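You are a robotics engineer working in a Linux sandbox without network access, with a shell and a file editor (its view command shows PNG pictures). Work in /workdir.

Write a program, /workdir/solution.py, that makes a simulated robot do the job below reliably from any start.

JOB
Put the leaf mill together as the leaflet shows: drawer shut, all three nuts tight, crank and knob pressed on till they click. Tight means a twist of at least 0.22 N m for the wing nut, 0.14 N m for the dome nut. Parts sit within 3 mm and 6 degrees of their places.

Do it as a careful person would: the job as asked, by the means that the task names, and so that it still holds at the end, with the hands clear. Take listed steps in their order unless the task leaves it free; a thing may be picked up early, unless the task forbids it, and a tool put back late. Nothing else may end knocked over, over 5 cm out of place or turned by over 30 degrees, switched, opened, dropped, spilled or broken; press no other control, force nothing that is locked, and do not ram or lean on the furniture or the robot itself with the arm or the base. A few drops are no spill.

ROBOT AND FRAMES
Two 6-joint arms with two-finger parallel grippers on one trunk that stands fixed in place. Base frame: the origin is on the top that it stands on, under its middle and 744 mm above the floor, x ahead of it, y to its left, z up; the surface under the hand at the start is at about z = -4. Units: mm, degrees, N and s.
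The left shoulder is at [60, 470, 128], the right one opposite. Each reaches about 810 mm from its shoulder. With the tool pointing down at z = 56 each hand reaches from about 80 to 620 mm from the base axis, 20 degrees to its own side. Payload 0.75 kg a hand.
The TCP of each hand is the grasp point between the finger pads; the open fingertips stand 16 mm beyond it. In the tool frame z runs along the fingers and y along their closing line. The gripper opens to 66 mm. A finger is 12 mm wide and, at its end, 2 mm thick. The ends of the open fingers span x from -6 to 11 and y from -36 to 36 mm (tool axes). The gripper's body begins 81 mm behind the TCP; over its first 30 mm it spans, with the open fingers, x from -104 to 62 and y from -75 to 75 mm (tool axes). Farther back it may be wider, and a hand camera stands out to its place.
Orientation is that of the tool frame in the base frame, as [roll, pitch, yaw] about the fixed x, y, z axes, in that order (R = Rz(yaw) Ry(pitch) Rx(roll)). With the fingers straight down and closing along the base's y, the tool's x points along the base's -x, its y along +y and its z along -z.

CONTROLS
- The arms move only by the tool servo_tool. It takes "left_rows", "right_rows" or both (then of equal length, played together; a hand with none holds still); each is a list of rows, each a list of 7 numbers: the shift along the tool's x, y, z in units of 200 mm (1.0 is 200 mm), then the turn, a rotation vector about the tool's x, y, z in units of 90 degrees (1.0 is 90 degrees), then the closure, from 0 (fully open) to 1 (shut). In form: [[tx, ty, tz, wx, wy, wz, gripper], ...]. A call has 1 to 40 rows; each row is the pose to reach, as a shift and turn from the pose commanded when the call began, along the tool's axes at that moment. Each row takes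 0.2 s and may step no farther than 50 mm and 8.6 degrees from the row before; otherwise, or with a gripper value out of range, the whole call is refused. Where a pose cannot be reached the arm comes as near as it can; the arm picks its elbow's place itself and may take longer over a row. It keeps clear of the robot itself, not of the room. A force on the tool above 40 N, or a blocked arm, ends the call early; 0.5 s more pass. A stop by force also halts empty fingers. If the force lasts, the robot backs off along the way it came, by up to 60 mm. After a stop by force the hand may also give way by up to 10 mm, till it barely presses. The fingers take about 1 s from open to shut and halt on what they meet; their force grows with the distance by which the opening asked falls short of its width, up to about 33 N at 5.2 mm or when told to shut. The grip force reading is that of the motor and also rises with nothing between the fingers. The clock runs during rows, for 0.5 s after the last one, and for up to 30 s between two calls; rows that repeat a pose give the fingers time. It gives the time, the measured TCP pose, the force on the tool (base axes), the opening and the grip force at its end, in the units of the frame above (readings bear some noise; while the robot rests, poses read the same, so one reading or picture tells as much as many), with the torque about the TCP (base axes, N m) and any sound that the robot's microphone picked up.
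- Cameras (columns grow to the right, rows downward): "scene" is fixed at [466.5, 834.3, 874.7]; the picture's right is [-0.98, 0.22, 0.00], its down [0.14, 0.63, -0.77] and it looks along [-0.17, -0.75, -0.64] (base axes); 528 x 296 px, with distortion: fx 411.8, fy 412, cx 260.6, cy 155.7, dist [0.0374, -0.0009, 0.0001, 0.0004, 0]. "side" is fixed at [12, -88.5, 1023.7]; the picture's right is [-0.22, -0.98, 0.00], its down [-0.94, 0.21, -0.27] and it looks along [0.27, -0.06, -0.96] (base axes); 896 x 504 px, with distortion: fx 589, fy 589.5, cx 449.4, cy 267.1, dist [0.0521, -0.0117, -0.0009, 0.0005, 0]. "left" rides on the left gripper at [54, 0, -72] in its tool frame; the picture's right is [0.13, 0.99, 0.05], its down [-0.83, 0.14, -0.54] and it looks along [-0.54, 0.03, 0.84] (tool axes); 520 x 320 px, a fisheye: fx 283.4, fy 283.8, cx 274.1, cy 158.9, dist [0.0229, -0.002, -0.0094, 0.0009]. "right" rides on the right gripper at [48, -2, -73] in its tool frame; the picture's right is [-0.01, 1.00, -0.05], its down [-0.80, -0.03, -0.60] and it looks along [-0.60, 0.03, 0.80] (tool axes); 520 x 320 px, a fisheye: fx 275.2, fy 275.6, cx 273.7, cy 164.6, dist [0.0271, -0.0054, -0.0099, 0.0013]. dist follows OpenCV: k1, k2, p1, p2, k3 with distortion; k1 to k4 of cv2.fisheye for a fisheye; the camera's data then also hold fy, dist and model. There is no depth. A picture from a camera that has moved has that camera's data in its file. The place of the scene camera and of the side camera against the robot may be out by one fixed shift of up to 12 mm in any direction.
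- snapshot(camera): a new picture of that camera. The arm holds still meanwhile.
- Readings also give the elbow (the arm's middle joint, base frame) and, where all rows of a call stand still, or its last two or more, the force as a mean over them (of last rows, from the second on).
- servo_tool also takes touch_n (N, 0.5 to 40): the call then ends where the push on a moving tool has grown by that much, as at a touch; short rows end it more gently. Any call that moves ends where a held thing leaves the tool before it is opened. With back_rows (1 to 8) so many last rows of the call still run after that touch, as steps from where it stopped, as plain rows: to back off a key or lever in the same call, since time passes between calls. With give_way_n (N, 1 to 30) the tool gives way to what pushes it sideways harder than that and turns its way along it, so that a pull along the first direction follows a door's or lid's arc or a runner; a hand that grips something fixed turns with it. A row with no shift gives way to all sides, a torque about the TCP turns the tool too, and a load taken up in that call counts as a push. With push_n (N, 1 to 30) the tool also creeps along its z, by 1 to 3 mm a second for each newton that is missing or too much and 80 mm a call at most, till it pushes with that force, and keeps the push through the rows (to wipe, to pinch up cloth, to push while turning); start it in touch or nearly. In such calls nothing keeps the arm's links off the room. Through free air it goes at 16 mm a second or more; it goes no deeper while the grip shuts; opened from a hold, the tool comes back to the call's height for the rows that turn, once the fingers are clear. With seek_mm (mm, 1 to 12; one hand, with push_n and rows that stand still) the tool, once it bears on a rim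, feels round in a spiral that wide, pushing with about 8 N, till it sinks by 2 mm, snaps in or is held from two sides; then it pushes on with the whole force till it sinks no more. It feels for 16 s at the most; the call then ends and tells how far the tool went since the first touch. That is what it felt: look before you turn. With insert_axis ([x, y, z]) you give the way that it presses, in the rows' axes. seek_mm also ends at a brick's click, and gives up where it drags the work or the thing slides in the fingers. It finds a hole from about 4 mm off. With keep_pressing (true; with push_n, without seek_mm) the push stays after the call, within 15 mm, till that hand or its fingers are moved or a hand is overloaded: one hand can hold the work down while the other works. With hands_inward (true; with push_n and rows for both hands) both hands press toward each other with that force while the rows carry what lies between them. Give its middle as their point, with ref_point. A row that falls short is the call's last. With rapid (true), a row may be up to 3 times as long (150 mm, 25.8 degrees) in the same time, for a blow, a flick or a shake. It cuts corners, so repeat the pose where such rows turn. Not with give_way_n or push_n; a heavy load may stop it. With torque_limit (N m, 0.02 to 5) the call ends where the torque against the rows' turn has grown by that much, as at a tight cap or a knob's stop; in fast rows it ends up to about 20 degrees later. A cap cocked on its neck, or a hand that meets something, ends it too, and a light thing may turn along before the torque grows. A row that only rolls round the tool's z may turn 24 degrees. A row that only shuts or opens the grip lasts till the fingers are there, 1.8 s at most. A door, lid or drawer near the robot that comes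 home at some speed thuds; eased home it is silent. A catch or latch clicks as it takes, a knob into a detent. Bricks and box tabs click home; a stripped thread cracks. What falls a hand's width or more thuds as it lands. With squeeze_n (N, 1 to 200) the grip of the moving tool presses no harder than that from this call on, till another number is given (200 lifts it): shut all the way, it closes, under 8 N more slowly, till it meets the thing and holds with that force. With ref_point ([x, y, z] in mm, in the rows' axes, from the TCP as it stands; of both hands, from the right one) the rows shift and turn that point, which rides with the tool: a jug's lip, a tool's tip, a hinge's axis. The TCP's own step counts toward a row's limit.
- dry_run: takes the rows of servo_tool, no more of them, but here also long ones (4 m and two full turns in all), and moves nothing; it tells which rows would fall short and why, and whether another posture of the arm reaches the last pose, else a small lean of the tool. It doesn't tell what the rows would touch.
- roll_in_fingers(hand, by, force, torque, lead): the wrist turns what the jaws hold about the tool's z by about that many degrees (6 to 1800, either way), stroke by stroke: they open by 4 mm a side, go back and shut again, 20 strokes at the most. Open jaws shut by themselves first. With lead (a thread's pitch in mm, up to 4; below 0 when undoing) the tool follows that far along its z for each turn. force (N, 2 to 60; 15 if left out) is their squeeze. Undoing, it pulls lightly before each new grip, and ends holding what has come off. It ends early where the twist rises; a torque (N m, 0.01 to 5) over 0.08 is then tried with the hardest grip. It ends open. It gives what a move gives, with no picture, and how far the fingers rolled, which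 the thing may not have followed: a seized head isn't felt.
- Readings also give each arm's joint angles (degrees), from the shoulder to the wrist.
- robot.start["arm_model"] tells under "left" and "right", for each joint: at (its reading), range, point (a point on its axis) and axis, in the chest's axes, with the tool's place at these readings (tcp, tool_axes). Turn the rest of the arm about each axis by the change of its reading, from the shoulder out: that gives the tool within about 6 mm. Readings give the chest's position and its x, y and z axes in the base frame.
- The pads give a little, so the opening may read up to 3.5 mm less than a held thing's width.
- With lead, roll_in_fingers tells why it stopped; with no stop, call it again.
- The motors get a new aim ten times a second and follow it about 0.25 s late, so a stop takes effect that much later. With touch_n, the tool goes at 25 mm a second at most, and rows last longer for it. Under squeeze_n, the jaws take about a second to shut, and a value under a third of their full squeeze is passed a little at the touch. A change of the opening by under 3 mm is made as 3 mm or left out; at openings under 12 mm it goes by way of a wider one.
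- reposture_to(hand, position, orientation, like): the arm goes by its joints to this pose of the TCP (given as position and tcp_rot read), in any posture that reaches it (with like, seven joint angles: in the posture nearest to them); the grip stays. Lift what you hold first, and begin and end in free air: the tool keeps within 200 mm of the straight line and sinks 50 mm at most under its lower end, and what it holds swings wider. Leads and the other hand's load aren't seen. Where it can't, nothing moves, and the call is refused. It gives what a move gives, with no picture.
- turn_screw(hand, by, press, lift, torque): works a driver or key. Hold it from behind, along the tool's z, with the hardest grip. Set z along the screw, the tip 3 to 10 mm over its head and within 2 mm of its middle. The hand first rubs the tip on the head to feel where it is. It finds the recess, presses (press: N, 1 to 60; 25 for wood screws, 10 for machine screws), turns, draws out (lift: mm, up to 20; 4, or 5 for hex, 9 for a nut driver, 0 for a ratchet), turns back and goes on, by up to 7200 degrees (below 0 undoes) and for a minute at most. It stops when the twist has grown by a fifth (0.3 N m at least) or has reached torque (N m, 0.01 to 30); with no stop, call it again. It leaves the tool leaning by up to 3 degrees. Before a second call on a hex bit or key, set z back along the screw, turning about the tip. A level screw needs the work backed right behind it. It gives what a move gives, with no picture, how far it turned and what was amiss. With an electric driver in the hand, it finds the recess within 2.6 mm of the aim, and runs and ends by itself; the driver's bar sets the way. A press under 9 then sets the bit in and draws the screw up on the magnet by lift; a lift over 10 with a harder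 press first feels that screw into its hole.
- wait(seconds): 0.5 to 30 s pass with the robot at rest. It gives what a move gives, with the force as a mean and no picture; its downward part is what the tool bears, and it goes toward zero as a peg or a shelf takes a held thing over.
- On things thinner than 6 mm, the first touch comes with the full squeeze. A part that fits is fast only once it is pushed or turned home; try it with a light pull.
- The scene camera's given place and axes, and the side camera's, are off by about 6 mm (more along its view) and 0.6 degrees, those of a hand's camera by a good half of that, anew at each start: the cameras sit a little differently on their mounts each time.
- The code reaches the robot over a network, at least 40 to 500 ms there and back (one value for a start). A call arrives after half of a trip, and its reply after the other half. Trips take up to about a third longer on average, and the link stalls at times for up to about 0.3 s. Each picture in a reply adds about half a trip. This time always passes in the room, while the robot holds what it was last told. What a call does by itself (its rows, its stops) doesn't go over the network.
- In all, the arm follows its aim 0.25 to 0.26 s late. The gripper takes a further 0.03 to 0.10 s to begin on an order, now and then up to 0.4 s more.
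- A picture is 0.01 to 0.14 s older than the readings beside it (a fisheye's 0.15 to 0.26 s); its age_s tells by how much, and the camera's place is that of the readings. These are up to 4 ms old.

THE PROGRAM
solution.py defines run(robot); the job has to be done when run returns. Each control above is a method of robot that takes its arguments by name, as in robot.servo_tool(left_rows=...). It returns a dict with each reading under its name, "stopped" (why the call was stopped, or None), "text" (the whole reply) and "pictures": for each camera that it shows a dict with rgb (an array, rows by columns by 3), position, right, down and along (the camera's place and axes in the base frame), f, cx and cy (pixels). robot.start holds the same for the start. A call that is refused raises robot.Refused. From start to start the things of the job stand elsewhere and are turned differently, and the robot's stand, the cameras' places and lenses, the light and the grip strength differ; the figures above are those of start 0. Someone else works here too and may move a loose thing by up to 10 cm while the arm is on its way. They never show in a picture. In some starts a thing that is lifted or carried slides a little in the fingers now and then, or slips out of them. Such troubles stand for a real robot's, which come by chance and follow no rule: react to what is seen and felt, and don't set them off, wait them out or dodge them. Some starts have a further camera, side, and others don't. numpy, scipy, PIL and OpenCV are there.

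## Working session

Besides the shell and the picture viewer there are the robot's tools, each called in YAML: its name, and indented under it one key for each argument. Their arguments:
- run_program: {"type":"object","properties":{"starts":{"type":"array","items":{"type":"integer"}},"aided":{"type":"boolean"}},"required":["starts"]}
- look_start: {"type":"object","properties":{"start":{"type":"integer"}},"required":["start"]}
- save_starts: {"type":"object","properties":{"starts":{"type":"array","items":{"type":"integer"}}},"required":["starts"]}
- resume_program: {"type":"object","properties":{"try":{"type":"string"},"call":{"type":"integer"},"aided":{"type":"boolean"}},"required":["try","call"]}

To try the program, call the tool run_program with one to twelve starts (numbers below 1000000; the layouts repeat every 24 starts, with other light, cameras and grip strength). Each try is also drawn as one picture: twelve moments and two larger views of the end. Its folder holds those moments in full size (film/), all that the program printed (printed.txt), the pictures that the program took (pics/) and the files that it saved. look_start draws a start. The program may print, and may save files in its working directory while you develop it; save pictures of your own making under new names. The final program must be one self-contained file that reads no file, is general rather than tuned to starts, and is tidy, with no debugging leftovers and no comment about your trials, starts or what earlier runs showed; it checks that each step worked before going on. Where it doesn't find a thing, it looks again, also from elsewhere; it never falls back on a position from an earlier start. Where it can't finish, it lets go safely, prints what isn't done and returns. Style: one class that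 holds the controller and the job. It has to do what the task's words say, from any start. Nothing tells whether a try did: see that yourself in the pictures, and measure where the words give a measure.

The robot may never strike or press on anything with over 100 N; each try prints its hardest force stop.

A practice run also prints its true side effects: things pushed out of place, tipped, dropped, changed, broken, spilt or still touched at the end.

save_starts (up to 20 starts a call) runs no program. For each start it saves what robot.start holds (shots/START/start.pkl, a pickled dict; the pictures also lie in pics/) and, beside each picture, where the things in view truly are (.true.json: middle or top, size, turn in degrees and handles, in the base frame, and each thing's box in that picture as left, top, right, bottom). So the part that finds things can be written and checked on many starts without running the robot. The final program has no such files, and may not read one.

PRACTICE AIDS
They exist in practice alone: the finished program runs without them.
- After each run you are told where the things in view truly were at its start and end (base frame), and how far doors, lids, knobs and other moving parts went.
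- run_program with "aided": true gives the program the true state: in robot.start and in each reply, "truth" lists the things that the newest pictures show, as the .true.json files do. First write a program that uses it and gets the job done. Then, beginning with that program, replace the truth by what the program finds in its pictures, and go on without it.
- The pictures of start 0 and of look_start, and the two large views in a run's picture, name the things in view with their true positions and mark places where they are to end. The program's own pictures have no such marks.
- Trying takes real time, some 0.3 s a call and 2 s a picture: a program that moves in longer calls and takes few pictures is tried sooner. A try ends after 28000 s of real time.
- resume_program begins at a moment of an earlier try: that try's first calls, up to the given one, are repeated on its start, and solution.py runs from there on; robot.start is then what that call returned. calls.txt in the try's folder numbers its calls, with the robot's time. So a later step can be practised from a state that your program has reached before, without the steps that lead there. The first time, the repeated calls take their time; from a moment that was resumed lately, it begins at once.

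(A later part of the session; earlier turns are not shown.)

View /workdir/tmp/a.png

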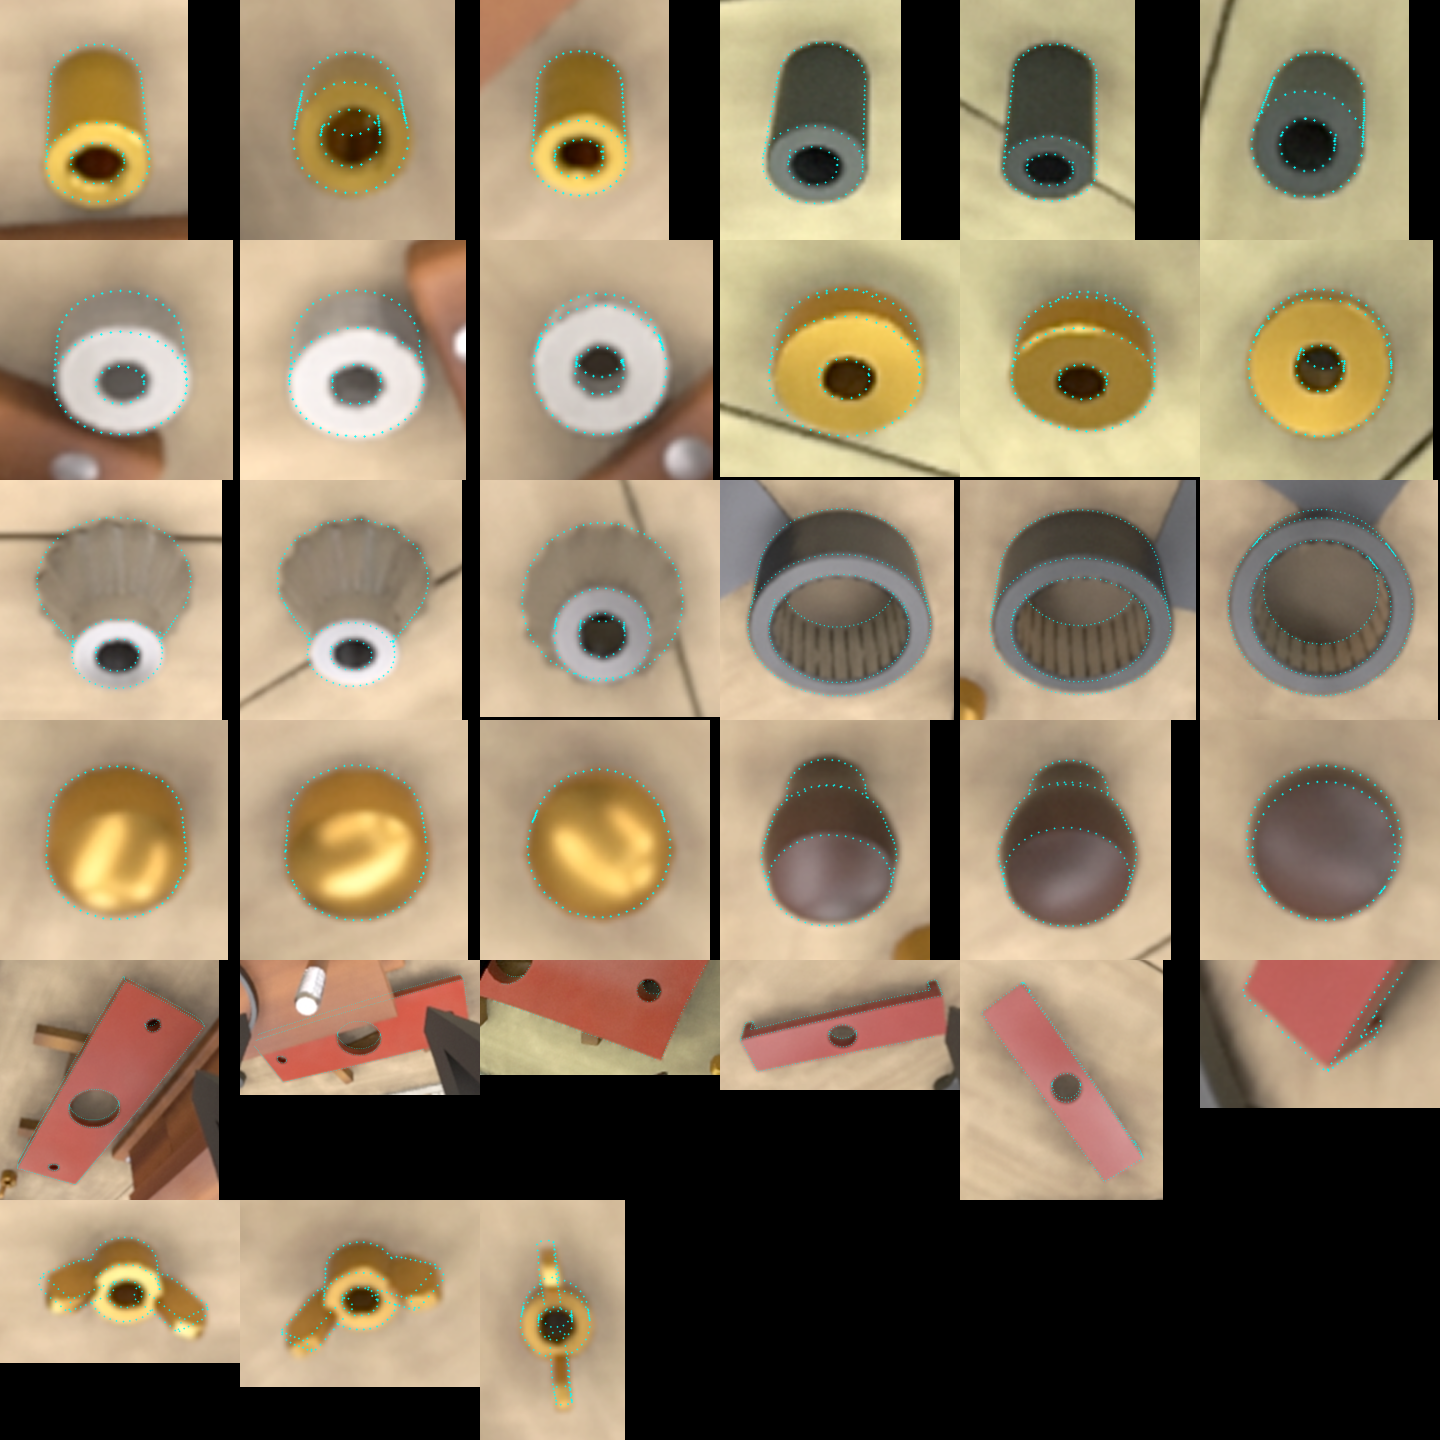

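```bash
cd /workdir && ls -la . src && cat src/a_geom.py
```

```text
.:
total 84
drwxr-xr-x  9 agent agent 4096 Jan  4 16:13 .
drwxr-xr-x 22 root  root  4096 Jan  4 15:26 ..
drwxr-xr-x  2 agent agent 4096 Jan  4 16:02 __pycache__
-rw-r--r--  1 agent agent 4394 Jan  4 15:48 ba.py
-rw-r--r--  1 agent agent 2015 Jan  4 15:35 dev.py
-rw-r--r--  1 agent agent 2457 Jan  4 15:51 fitm.py
-rw-r--r--  1 agent agent 2582 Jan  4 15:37 kin.py
-rw-r--r--  1 agent agent 4012 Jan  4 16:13 lib.py
drwxr-xr-x  2 agent agent 4096 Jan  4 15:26 pics
drwxr-xr-x 12 agent agent 4096 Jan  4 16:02 runs
drwxr-xr-x 26 agent agent 4096 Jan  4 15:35 shots
-rw-r--r--  1 agent agent 2103 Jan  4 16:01 solution.py
drwxr-xr-x  2 agent agent 4096 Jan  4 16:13 src
drwxr-xr-x  3 agent agent 4096 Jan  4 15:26 start0
-rw-r--r--  1 agent agent  887 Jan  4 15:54 t_cal.py
-rw-r--r--  1 agent agent 4474 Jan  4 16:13 t_dims.py
-rw-r--r--  1 agent agent  718 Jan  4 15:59 t_fin.py
drwxr-xr-x  2 agent agent 4096 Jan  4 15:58 tmp

src:
total 40
drwxr-xr-x 2 agent agent 4096 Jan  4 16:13 .
drwxr-xr-x 9 agent agent 4096 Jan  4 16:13 ..
-rw-r--r-- 1 agent agent 5752 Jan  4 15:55 a_geom.py
-rw-r--r-- 1 agent agent 5364 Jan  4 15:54 b_calib.py
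-rw-r--r-- 1 agent agent 6085 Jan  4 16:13 c_shape.py
-rw-r--r-- 1 agent agent 6193 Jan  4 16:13 d_fit.py
"""Puts the leaf mill together as its leaflet shows."""
from types import SimpleNamespace

import cv2
import numpy as np
from scipy.optimize import linear_sum_assignment
from scipy.spatial.transform import Rotation

# ---------------------------------------------------------------- poses

EX, EY, EZ = np.eye(3)


def turn(vector):
    """Rotation matrix of a rotation vector in degrees (or of many)."""
    return Rotation.from_rotvec(np.array(vector, float), degrees=True).as_matrix()


def turn_of(matrix):
    return Rotation.from_matrix(matrix).as_rotvec(degrees=True)


def pose(place=(0, 0, 0), axes=np.eye(3)):
    result = np.eye(4)
    result[:3, :3], result[:3, 3] = axes, place
    return result


def upright(place, yaw=0.0):
    return pose(place, turn(EZ * yaw))


def shifted(frame, by):
    return pose(frame[:3, 3] + by, frame[:3, :3])


def inverse(frame):
    return pose(-frame[:3, 3] @ frame[:3, :3], frame[:3, :3].T)


def apply(frame, points):
    return np.asarray(points, float) @ frame[:3, :3].T + frame[:3, 3]


def unit(vectors):
    return vectors / (np.linalg.norm(vectors, axis=-1, keepdims=True) + 1e-12)


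def length(vector):
    return float(np.linalg.norm(vector))


def heading(vector):
    return float(np.degrees(np.arctan2(vector[1], vector[0])))


def wrapped(angle, period=360.0):
    return (angle + period / 2) % period - period / 2


def hand_axes(yaw, lean=0.0):
    """Fingers down, the camera looking towards yaw, the fingertips swung forward by lean."""
    return turn(EZ * yaw) @ turn(EY * (180.0 - lean))


# ---------------------------------------------------------------- arms

SIDES = {"right": 1, "left": -1}
UPPER_ARM, FOREARM, HAND_LENGTH = np.array([59.55, 0.0, 300.0]), 300.0, 199.7
JOINT_AXES = (EZ, EY, EY, EZ, EY, EZ)
JOINT_RANGE = np.array([[-172, -100, 5, -172, -102, -172], [172, 68, 175, 172, 123, 172]])

# Spread of an arm's unknown errors: a turn and a shift at each joint and at the camera,
# the sag of each joint under the arm's weight, and the camera's focal length in percent.
ERROR_SPREAD = np.array([
    .2, .2, 1.5, 1, 1, 1, .1, .5, .1, .3, .3, .3, .1, .7, .1, .5, .5, .5,
    .1, .1, 2.5, .5, .5, .5, .1, 2.5, .1, .3, .3, .3, .1, .1, 2.5, .3, .3, .3,
    .4, .4, .4, 3, 3, 3, .01, .05, .1, .3, .5, .1, .2])


def shoulder(hand):
    return np.array([60.0, -470.0 * SIDES[hand], 128.0])


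def tool_poses(hand, joints, errors):
    """Tool poses (n, 4, 4) at joint readings (n, 6), for an arm with these errors."""
    links = (shoulder(hand), 0 * EZ, UPPER_ARM, FOREARM * EZ, 0 * EZ, 0 * EZ)
    sag = np.zeros_like(joints)
    for _ in range(2 if errors.any() else 1):
        place, axes, chain = np.zeros((len(joints), 3)), np.eye(3), []
        for i, error in enumerate(errors[:36].reshape(6, 6)):
            place = place + axes @ (links[i] + error[3:])
            axes = axes @ turn(error[:3]) @ turn(np.outer(joints[:, i] + sag[:, i], JOINT_AXES[i]))
            chain.append((place, axes @ JOINT_AXES[i]))
        masses = (((chain[2][0] + place) / 2, 3), (place + axes @ [-12, 0, 80], 6))
        sag = errors[42:48] * np.transpose([
            sum(np.cross(mass - at, axis)[:, 2] * 0.008 for mass, last in masses if i < last)
            for i, (at, axis) in enumerate(chain)])
    result = np.tile(np.eye(4), (len(joints), 1, 1))
    result[:, :3, :3], result[:, :3, 3] = axes, place + axes[:, :, 2] * HAND_LENGTH
    return result


def read_pose(hand, joints):
    return tool_poses(hand, np.array([joints], float), 0 * ERROR_SPREAD)[0]


def joints_at(hand, frame):
    """Joint angles at which the tool reads as frame; NaN beyond the arm's length."""
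    wrist = frame[:3, 3] - frame[:3, 2] * HAND_LENGTH - shoulder(hand)
    span, upper = length(wrist), length(UPPER_ARM)
    if span >= upper + FOREARM:
        return np.full(6, np.nan)
    crook = np.arctan2(UPPER_ARM[0], UPPER_ARM[2])
    lift = np.degrees(np.arctan2(length(wrist[:2]), wrist[2]) - crook
                      - np.arccos((upper ** 2 + span ** 2 - FOREARM ** 2) / (2 * upper * span)))
    elbow = 180 + np.degrees(crook - np.arccos((upper ** 2 + FOREARM ** 2 - span ** 2) / (2 * upper * FOREARM)))
    rest = (turn(EZ * heading(wrist)) @ turn(EY * (lift + elbow))).T @ frame[:3, :3]
    return np.array([heading(wrist), lift, elbow, heading(rest[:, 2]),
                     np.degrees(np.arccos(np.clip(rest[2, 2], -1, 1))), heading([-rest[2, 0], rest[2, 1]])])


# ---------------------------------------------------------------- cameras

def project(view, points):
    """Pixels of points of the room in a hand camera's fisheye picture."""
    local = (points - view.pose[:3, 3]) @ view.pose[:3, :3]
    off = np.hypot(local[..., 0], local[..., 1]) + 1e-9
    angle = np.arctan2(off, local[..., 2])
    k, square = view.dist, angle * angle
    bent = angle * (1 + square * (k[0] + square * (k[1] + square * (k[2] + square * k[3]))))
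    return local[..., :2] * (np.where(angle < 1.3, bent, 9.0) / off)[..., None] * view.focal + view.middle


def sample(image, pixels, how=cv2.INTER_LINEAR):
    """The image's values at pixels (rows, columns, 2); zero outside."""
    return cv2.remap(image, np.ascontiguousarray(pixels, np.float32), None, how)


def table_grid(low, high, step, height):
    x, y = np.meshgrid(np.arange(low[0], high[0], step), np.arange(low[1], high[1], step))
    return np.dstack([x, y, np.full(x.shape, height)])


def masked_blur(image, mask, sigma):
    weight = cv2.GaussianBlur(mask, (0, 0), sigma) + 1e-6
    if image.ndim == 3:
        mask, weight = mask[..., None], weight[..., None]
    return cv2.GaussianBlur(image * mask, (0, 0), sigma) / weight


def disc(radius):
    return cv2.getStructuringElement(cv2.MORPH_ELLIPSE, (2 * radius + 1,) * 2)
```

```bash
cd /workdir && cat src/b_calib.py src/c_shape.py
```

```text
# ---------------------------------------------------------------- calibration on the table's grain

def grain_map(view, grid):
    """The wood grain of the bare table as seen from above, and where it is seen."""
    pixels = project(view, grid)
    colour = sample(cv2.GaussianBlur(view.tone, (0, 0), 0.6), pixels)
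    offset = grid - view.pose[:3, 3]
    seen = (sample(view.clear, pixels, cv2.INTER_NEAREST) > 0) & (
        np.hypot(offset[..., 0], offset[..., 1]) < -1.3 * offset[..., 2])
    if seen.any():
        odd = cv2.medianBlur(colour, 5) - np.median(colour[seen][::7], axis=0)
        seen &= (np.abs(odd[..., 1]) < 0.4) & (np.abs(odd[..., 0] - odd[..., 2]) < 0.25) & (
            np.abs(odd[..., 0] - odd[..., 1]) < 0.15)
    mask = cv2.erode(seen.astype(np.float32), disc(2))
    grey = colour @ np.float32([0.3, 0.5, 0.2])
    grain = masked_blur(grey, mask, 1) - masked_blur(grey, mask, 4)
    return mask * grain / np.sqrt(masked_blur(grain * grain, mask, 4) + 1e-5), mask


def grain_matches(views, height, reach):
    """Spots of the table seen in two views: the views' numbers and the rays in each camera."""
    step, half, gap = 1.25, 14, 16
    grid = table_grid((-40, -640), (580, 480), step, height)
    maps = [grain_map(view, grid) for view in views]
    edge = half + reach
    inner = np.pad(np.ones(np.subtract(grid.shape[:2], 2 * edge), bool), edge)
    usable = [((cv2.blur(mask, (2 * half + 1,) * 2) > 0.97) & inner)[::gap, ::gap] for _, mask in maps]
    pairs, rays, random = [], [], np.random.default_rng(0)
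    for i, j in zip(*np.triu_indices(len(views), 1)):
        for y, x in random.permutation(np.argwhere(usable[i] & usable[j]) * gap)[:20 if reach > 10 else 50]:
            fit = cv2.matchTemplate(maps[j][0][y - edge:y + edge + 1, x - edge:x + edge + 1],
                                    maps[i][0][y - half:y + half + 1, x - half:x + half + 1], cv2.TM_CCOEFF_NORMED)
            _, best, _, (u, v) = cv2.minMaxLoc(fit)
            if best < 0.55 or min(u, v) == 0 or max(u, v) == 2 * reach:
                continue
            near = fit[v - 1:v + 2, u - 1:u + 2]
            skew = (near[0, 2] + near[2, 0] - near[0, 0] - near[2, 2]) / 4
            bend = np.array([[2 * best - near[1, 0] - near[1, 2], skew], [skew, 2 * best - near[0, 1] - near[2, 1]]])
            if np.linalg.eigvalsh(bend)[0] < 0.03:
                continue
            slip = np.linalg.solve(bend, [near[1, 2] - near[1, 0], near[2, 1] - near[0, 1]]) / 2 + [u - reach, v - reach]
            spots = grid[y, x], grid[y, x] + [*slip * step, 0]
            pairs.append((i, j))
            rays.append([(spot - views[k].pose[:3, 3]) @ views[k].pose[:3, :3] for k, spot in zip((i, j), spots)])
    return np.array(pairs), unit(np.array(rays))


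def camera_poses(arm, joints, errors):
    return tool_poses(arm.name, joints, errors) @ arm.mount @ pose(errors[39:42], turn(errors[36:39]))


def place_view(view):
    """Sets a view's pose and lens from its arm's calibration."""
    view.pose = camera_poses(view.arm, view.joints[None], view.arm.errors)[0]
    view.focal = view.arm.focal * (1 + view.arm.errors[48] / 100)


def calibrate(arms, views, height, rounds):
    """Fits the arms' errors and the table's height so that all views agree on the grain.

    Returns the height and the median disagreement in mm.
    """
    size = len(ERROR_SPREAD)
    stiffness = np.append(np.tile(ERROR_SPREAD, len(arms)), 1e3) ** -2
    own = [[i for i, view in enumerate(views) if view.arm is arm] for arm in arms]
    joints = np.array([view.joints for view in views])
    for reach, tolerances in rounds:
        pairs, rays = grain_matches(views, height, reach)
        first = np.concatenate([arm.errors for arm in arms] + [[height]])
        values = first.copy()
        outward = np.cross(np.cross(EZ, rays), rays)
        outward = unit(outward) * np.arccos(rays[..., 2:]) / 100

        def gaps(values):
            frames, zoom = np.empty((len(views), 4, 4)), np.empty(len(views))
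            for k, arm in enumerate(arms):
                frames[own[k]] = camera_poses(arm, joints[own[k]], values[k * size:(k + 1) * size])
                zoom[own[k]] = (values - first)[k * size + 48]
            along = np.einsum("mkij,mkj->mki", frames[pairs, :3, :3], rays - outward * zoom[pairs, None])
            origin = frames[pairs, :3, 3]
            depth = (values[-1] - origin[..., 2:]) / along[..., 2:]
            spots = origin + along * depth
            return (spots[:, 0, :2] - spots[:, 1, :2]) * 600 / depth.sum(1)

        for count, tolerance in enumerate(np.repeat(tolerances, 4)):
            gap = gaps(values)
            if count % 12 == 0:
                slope = np.transpose([(gaps(values + d) - gap).ravel() / 1e-3 for d in np.eye(len(values)) * 1e-3])
            weight = np.repeat((1 + (gap ** 2).sum(1) / (2 * tolerance) ** 2) ** -2, 2) / max(1, tolerance) ** 2
            values = values - np.linalg.solve(slope.T * weight @ slope + np.diag(stiffness),
                                              slope.T @ (weight * gap.ravel()) + stiffness * values)
        height = values[-1]
        for k, arm in enumerate(arms):
            arm.errors = values[k * size:(k + 1) * size]
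        for view in views:
            place_view(view)
    return height, float(np.median(np.linalg.norm(gaps(values), axis=1)))


# ---------------------------------------------------------------- shapes

def lathe(*profile, at=np.eye(4)):
    """A body of revolution. Its profile lists (radius, height) from the bottom to the top;
    a third entry marks a rounded corner, which shows only as an outline."""
    corners = np.array([corner[:2] for corner in profile], float)
    along = np.roll(corners, -1, 0) - corners
    normals = unit(along[:, ::-1] * [1, -1])
    rows = []

    def swept(flat, angles):
        return np.c_[flat[0] * np.cos(angles), flat[0] * np.sin(angles), np.full(len(angles), flat[1])]

    for i, corner in enumerate(corners):
        angles = np.linspace(0, 2 * np.pi, round(corner[0] * 4.1), endpoint=False)
        rows.append(np.c_[swept(corner, angles), swept((1, 0), angles + np.pi / 2), swept(normals[i - 1], angles),
                          swept(normals[i], angles), np.full(len(angles), len(profile[i]) == 2)])
        angles, count = np.arange(40) * np.pi / 20, round(length(along[i]) / 1.53)
        for share in (np.arange(count) + 0.5) / max(count, 1):
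            rows.append(np.c_[swept(corner + along[i] * share, angles), swept(unit(along[i]), angles),
                              swept(normals[i], angles - np.pi / 40), swept(normals[i], angles + np.pi / 40), 0 * angles])
    rows = np.vstack(rows)
    rows[:, :12] = np.c_[apply(at, rows[:, :3]), (rows[:, 3:12].reshape(-1, 3) @ at[:3, :3].T).reshape(-1, 9)]

    def inside(points):
        local = apply(inverse(at), points)
        radius, height = np.hypot(local[..., 0], local[..., 1]), local[..., 2]
        result = np.zeros(radius.shape, bool)
        for (r, z), (dr, dz) in zip(corners, along):
            if dz:
                result ^= ((height > z) != (height > z + dz)) & (radius < r + dr * (height - z) / dz)
        return result

    return rows, inside


def block(xs, ys, zs, at=np.eye(4)):
    """A box; a single number stands for a span to both sides."""
    spans = np.array([span if np.ndim(span) else (-span, span) for span in (xs, ys, zs)], float)
    spans.sort()
    rows, axes = [], np.eye(3)
    for a, b, c in ((0, 1, 2), (1, 2, 0), (2, 0, 1)):
        count = max(1, round(np.ptp(spans[a]) / 1.53))
        for i, j in ((0, 0), (0, 1), (1, 0), (1, 1)):
            line = np.outer(spans[a, 0] + np.ptp(spans[a]) * (np.arange(count) + 0.5) / count, axes[a])
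            ways = np.array([axes[a], axes[b] * (2 * i - 1), axes[c] * (2 * j - 1)]) @ at[:3, :3].T
            rows.append(np.c_[apply(at, line + axes[b] * spans[b, i] + axes[c] * spans[c, j]),
                              np.tile([*ways.ravel(), 1], (count, 1))])

    def inside(points):
        local = apply(inverse(at), points)
        return ((local > spans[:, 0]) & (local <= spans[:, 1])).all(-1)

    return np.vstack(rows), inside


def rod(radius, low, high, x=0.0, y=0.0):
    return lathe((0, low), (radius, low), (radius, high), (0, high), at=pose((x, y, 0)))


def shape(*bodies, holes=()):
    """Joins bodies and cuts holes. The result holds points on all edges and outlines, each
    with its direction and its two faces' normals, and a 1 mm grid of what is solid."""

    def inside(points):
        solid = np.any([test(points) for _, test in bodies], axis=0)
        for _, test in holes:
            solid &= ~test(points)
        return solid

    rows = [body[0] for body in bodies]
    for cut, _ in holes:
        rows.append(cut * [1, 1, 1, 1, 1, 1, -1, -1, 1, -1, -1, 1, 1])
    rows = np.vstack(rows)
    points, first, second, sharp = rows[:, :3], rows[:, 6:9], rows[:, 9:12], rows[:, 12] > 0
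    buried = inside(points + 0.3 * unit(first + second))
    flush = inside(points + 0.3 * (first - second)) != inside(points + 0.3 * (second - first))
    rows = rows[~buried & ~(flush & sharp) & inside(points - 0.3 * unit(first + second))]
    low, high = np.floor(points.min(0)) - 1, np.ceil(points.max(0)) + 2
    across = np.dstack(np.meshgrid(0, *map(np.arange, low[1:], high[1:]), indexing="ij")).reshape(
        int(high[1] - low[1]), 3, -1).transpose(0, 2, 1)
    solid = np.array([inside(across + EX * x) for x in np.arange(low[0], high[0])])
    return SimpleNamespace(points=rows[:, :3], along=rows[:, 3:6], first=rows[:, 6:9], second=rows[:, 9:12],
                           sharp=rows[:, 12] > 0, low=low, solid=solid, top=points[:, 2].max(),
                           radius=np.linalg.norm(points[:, :2], axis=1).max())


def is_solid(form, points):
    cells = np.clip(np.rint(points - form.low).astype(int), 0, np.array(form.solid.shape) - 1)
    return form.solid[cells[..., 0], cells[..., 1], cells[..., 2]]


# A finger's section at three heights along the tool's z: z, its span in x, its thickness.
FINGER = np.array([[-85, -23, 35, 30], [-55, -17, 33, 29], [-42, -14, 26, 27], [16, -1.5, 9.5, 2]])
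PAD = np.array([3.5, 0.7, 15.5])  # the middle between the fingertips, in the tool frame


def finger_section(z):
    return [np.interp(z, FINGER[:, 0], FINGER[:, k]) for k in (1, 2, 3)]


def finger_points(opening):
    """Corners of the two fingers' sections (finger, section, corner, xyz) in the tool frame."""
    heights = np.array([-75, -65, -55, -42, -30, -18, -8, 0, 8, 16.0])
    back, front, thick = finger_section(heights)
    return np.array([[[x, PAD[1] + side * (opening / 2 + y), heights] for x in (back, front) for y in (0 * thick, thick)]
                     for side in (-1, 1)]).transpose(0, 3, 1, 2)


def clear_of_fingers(view, opening):
    """The part of a hand camera's picture that shows the room."""
    tool = tool_poses(view.arm.name, view.joints[None], view.arm.errors)[0]
    mask = np.ones(view.rgb.shape[:2], np.uint8)
    for finger in project(view, apply(tool, finger_points(opening))):
        for lower, upper in zip(finger, finger[1:]):
            cv2.fillConvexPoly(mask, cv2.convexHull(np.vstack([lower, upper]).round().astype(np.int32)), 0)
    rows, columns = np.indices(mask.shape)
    mask[np.hypot(columns - view.middle[0], rows - view.middle[1]) > view.focal[0] * 1.02] = 0
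    return cv2.erode(mask, disc(4), borderValue=0)
```

```bash
cd /workdir && cat src/d_fit.py lib.py
```

```text
# ---------------------------------------------------------------- fitting shapes to pictures

def edge_field(rgb, sigma=0.8):
    """Per pixel: edge strength squared, split by the doubled angle of its normal, and its total."""
    image = cv2.GaussianBlur(rgb.astype(np.float32), (0, 0), sigma)
    level = cv2.blur(image, (9, 9)) + 25
    dx, dy = (cv2.Sobel(image, cv2.CV_32F, *order, scale=1 / 8) / level for order in ((1, 0), (0, 1)))
    mean = np.full((1, 3), 1 / 3, np.float32)
    xx, yy, xy = cv2.transform(dx * dx, mean), cv2.transform(dy * dy, mean), cv2.transform(dx * dy, mean)
    return cv2.merge([xx - yy, 2 * xy, xx + yy])


def edge_response(view, pixels, normals):
    """At pixels (points, places, 2): the strength of edges across the normals, and the same as -1 to 1."""
    field = sample(view.edges, pixels)
    across = field[..., 0] * (normals[:, :1] ** 2 - normals[:, 1:] ** 2) + field[..., 1] * 2 * normals[:, :1] * normals[:, 1:]
    return across, across / (field[..., 2] + FAINT_EDGE ** 2)


FAINT_EDGE = 0.025
RAY_STEPS = np.r_[2.5:20:1.25, 20:120:3]


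def hidden_by(thing, frame, points, eye):
    local, eye = apply(inverse(frame), points) / thing.scale, apply(inverse(frame), eye) / thing.scale
    return is_solid(thing.form, local[:, None] + unit(eye - local)[:, None] * RAY_STEPS[:, None]).any(1)


def seen_edges(thing, frame, view, others=()):
    """Numbers of the shape's points that show as an edge in this view."""
    form = thing.form
    to_eye = apply(inverse(frame), view.pose[:3, 3]) / thing.scale - form.points
    first, second = (np.einsum("ij,ij->i", normal, to_eye) > 0 for normal in (form.first, form.second))
    chosen = np.flatnonzero((first != second) | (first & form.sharp))
    for blocker, where in [(None, None), (thing, frame)] + [(other, other.pose) for other in others]:
        if not len(chosen):
            break
        outward = unit(form.first[chosen] + form.second[chosen])
        points = apply(frame, (form.points[chosen] + 0.8 * outward) * thing.scale)
        if blocker is None:
            chosen = chosen[sample(view.clear, project(view, points)[:, None], cv2.INTER_NEAREST)[:, 0] > 0]
        else:
            chosen = chosen[~hidden_by(blocker, where, points, view.pose[:3, 3])]
    return chosen


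def drawn_edges(thing, frame, view, chosen):
    """Edge points in the room, their pixels, their normals, and the pixels' change per mm."""
    points = apply(frame, thing.form.points[chosen] * thing.scale)
    pixels = project(view, points[:, None] + np.vstack([np.zeros(3), np.eye(3) * 0.1]))
    slope = (pixels[:, 1:] - pixels[:, :1]) * 10
    along = unit(np.einsum("ni,nij->nj", thing.form.along[chosen] @ frame[:3, :3].T, slope))
    return points, pixels[:, 0], along[:, ::-1] * [1, -1], slope


def agreement(thing, frame, views, shifts=np.zeros((1, 3)), others=()):
    """For each shift of the frame: the share of the shape's edges that the pictures bear out."""
    total, count = np.zeros(len(shifts)), 8
    for view in views:
        chosen = seen_edges(thing, frame, view, others)
        chosen = chosen[::1 + len(chosen) * len(shifts) // 60000]
        if len(chosen):
            _, pixels, normals, slope = drawn_edges(thing, frame, view, chosen)
            total += edge_response(view, pixels[:, None] + shifts @ slope, normals)[1].sum(0)
            count += len(chosen)
    return total / count


def shift_grid(reach, step, first=EX, second=EY):
    marks = np.arange(-(reach // step), reach // step + 1) * step
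    return np.array([first * a + second * b for a in marks for b in marks if np.hypot(a, b) <= reach])


def best_shift(thing, frames, views, shifts, others=()):
    scores = [agreement(thing, frame, views, shifts, others) for frame in frames]
    i, j = np.unravel_index(np.argmax(scores), np.shape(scores))
    return shifted(frames[i], shifts[j])


def edge_offsets(view, pixels, normals, reach):
    """How far along each normal the nearest clear edge lies, and how clear it is."""
    steps = np.arange(-np.ceil(reach) - 1, np.ceil(reach) + 1.5)
    across, clarity = edge_response(view, pixels[:, None] + normals[:, None] * steps[:, None], normals)
    strength = np.sqrt(np.maximum(across, 0))
    before, here, after = strength[:, :-2], strength[:, 1:-1], strength[:, 2:]
    merit = (here >= before) * (here > after) * clarity[:, 1:-1] * np.sqrt(here) * np.exp(-0.5 * (steps[1:-1] / reach) ** 2)
    at = np.arange(len(pixels)), merit.argmax(1)
    offset = steps[1:-1][at[1]] + 0.5 * (after - before)[at] / np.maximum((2 * here - before - after)[at], 1e-6)
    return np.where(merit[at] > 0, offset, 0), np.where(merit[at] > 0, clarity[:, 1:-1][at], 0)


def fit(thing, frame, views, spread, others=(), reaches=(3, 2, 1.2), about=None):
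    """Refines a thing's pose. spread: how far it may shift along and turn about the axes of
    the frame about (its own by default). Returns the pose and the share of edges matched."""
    about = frame if about is None else about
    stiffness, change, quality = np.maximum(spread, 1e-4) ** -2.0, np.zeros(6), 0.0
    local = inverse(about) @ frame
    for reach in reaches:
        seen = [(view, chosen) for view in views if len(chosen := seen_edges(thing, frame, view, others))]
        for _ in range(3 if seen else 0):
            rows = []
            for view, chosen in seen:
                points, pixels, normals, slope = drawn_edges(thing, frame, view, chosen)
                pull = np.einsum("nij,nj->ni", slope, normals) @ about[:3, :3]
                lever = apply(inverse(about), points) - change[:3]
                rows.append(np.c_[pull, np.radians(np.cross(lever, pull)), *edge_offsets(view, pixels, normals, reach)])
            rows = np.vstack(rows)
            slope, offset = rows[:, :6], rows[:, 6]
            weight = rows[:, 7] / (1 + (offset / reach) ** 2) ** 2
            quality = weight.sum() / (len(weight) + 8)
            change += np.linalg.solve(slope.T * weight @ slope + np.diag(stiffness),
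                                      slope.T @ (weight * offset) - stiffness * change)
            frame = about @ pose(change[:3], turn(change[3:])) @ local
    return frame, quality
import glob as _g, pickle, json, time, os, sys
for _f in sorted(_g.glob('/workdir/src/[a-y]_*.py')): exec(compile(open(_f).read(),_f,'exec'))
np.set_printoptions(precision=2,suppress=True,linewidth=220)
def rpose(r,h): return pose(r[h+'_position'],Rotation.from_euler('xyz',r[h+'_tcp_rot'],degrees=True).as_matrix())
def cpose(p): return pose(p['position'],Rotation.from_matrix(np.transpose([p['right'],p['down'],p['along']])).as_matrix())
def old_views(run,arms=None):
    L=[x for x in pickle.load(open(run+'/log.pkl','rb')) if x[0]=='snap']; V=[]; arms=arms or {}
    for h in SIDES:
        l=[x for x in L if x[1]==h]
        if not l: continue
        M=np.mean([inverse(rpose(x[4],h))@cpose(x[3]['pictures'][h]) for x in l],0);M[:3,:3]=Rotation.from_matrix(M[:3,:3]).as_matrix()
        p=l[0][3]['pictures'][h]
        arms.setdefault(h,SimpleNamespace(name=h,mount=M,errors=0*ERROR_SPREAD,focal=np.array([p['f'],p['fy']])))
        g=np.array([x[3]['pictures'][h]['rgb'][...,1] for x in l]); m=cv2.erode((np.percentile(g,70,axis=0)>85).astype(np.uint8),disc(4))
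        for x in l:
            p=x[3]['pictures'][h]
            v=SimpleNamespace(arm=arms[h],joints=joints_at(h,rpose(x[4],h)),rgb=p['rgb'],tone=np.log(p['rgb'].astype(np.float32)+10),clear=m,dist=p['dist'],middle=np.array([p['cx'],p['cy']]),opening=x[4][h+'_opening'],truth=x[3].get('truth'),tag=x[2])
            place_view(v);V.append(v)
    return arms,V
def ray(v,uv):
    n=cv2.fisheye.undistortPoints(np.asarray(uv,float).reshape(-1,1,2),np.array([[v.focal[0],0,v.middle[0]],[0,v.focal[1],v.middle[1]],[0,0,1]]),np.array(v.dist,float)).reshape(-1,2)
    return unit(np.c_[n,np.ones(len(n))]@v.pose[:3,:3].T)
def sheet(ims,n,path,scale=1):
    h=max(i.shape[0] for i in ims);w=max(i.shape[1] for i in ims)
    ims=[cv2.copyMakeBorder(np.ascontiguousarray(i),0,h-i.shape[0],0,w-i.shape[1],0) for i in ims]
    while len(ims)%n: ims.append(np.zeros_like(ims[0]))
    o=np.vstack([np.hstack(ims[i:i+n]) for i in range(0,len(ims),n)])
    if scale!=1:o=cv2.resize(o,None,fx=scale,fy=scale,interpolation=cv2.INTER_CUBIC if scale>1 else cv2.INTER_AREA)
    cv2.imwrite(path,o[...,::-1] if o.ndim==3 else o)
def tri(obs):
    A=np.zeros((3,3));b=np.zeros(3)
    for v,uv in obs:
        d=ray(v,uv)[0];M=np.eye(3)-np.outer(d,d);A+=M;b+=M@v.pose[:3,3]
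    return np.linalg.solve(A,b)
def rect(v,F,ax,ur,vr,w,k=4,gam=.7,g=10):
    """rectify on plane of frame F; ax=(u axis,v axis), w=third coordinate"""
    U,W=np.meshgrid(np.arange(ur[0],ur[1],1/k),np.arange(vr[1],vr[0],-1/k));P=np.full(U.shape+(3,),float(w));P[...,ax[0]]=U;P[...,ax[1]]=W
    o=(255*(sample(v.rgb,project(v,apply(F,P)),cv2.INTER_CUBIC)/255.)**gam).astype(np.uint8)
    for a in range(-300,300,g):
        for b in range(-300,300,g):
            x,y=int((a-ur[0])*k),int((vr[1]-b)*k)
            if 0<=x<o.shape[1] and 0<=y<o.shape[0]: cv2.circle(o,(x,y),2 if a%50==0 and b%50==0 else 1,(0,255,255) if a and b else (0,255,0),-1)
    return o
def cviews(s,runs=('007',)):
    arms,z=pickle.load(open(f'/workdir/tmp/cal{s}.pkl','rb'));V=[]
    for r in runs: V+=old_views(f'/workdir/runs/{r}_start{s}',arms)[1]
    return V,z
def overlay(v,items,k=4,pad=14,others=(),gam=.75,crop=True):
    im=cv2.resize((255*(v.rgb/255.)**gam).astype(np.uint8),None,fx=k,fy=k,interpolation=cv2.INTER_CUBIC);A=[]
    for t,F in items:
        c=seen_edges(t,F,v,others)
        if not len(c): continue
        u=drawn_edges(t,F,v,c)[1];A.append(u)
        for x,y in (u+.5)*k-.5: cv2.circle(im,(int(round(x)),int(round(y))),1 if k>2 else 0,(0,255,255),-1)
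    if not crop: return im
    if not A: return im[:20,:20]
    A=np.vstack(A);a=np.maximum(A.min(0)-pad,0).astype(int)*k;b=(A.max(0)+pad).astype(int)*k
    return im[a[1]:b[1],a[0]:b[0]]
def prep(V):
    for v in V: v.edges=edge_field(v.rgb);v.clear=clear_of_fingers(v,v.opening);v.tone=None
    return V
def fitsize(im,w,h):
    s=min(w/im.shape[1],h/im.shape[0]);return cv2.resize(im,None,fx=s,fy=s,interpolation=cv2.INTER_AREA)
```

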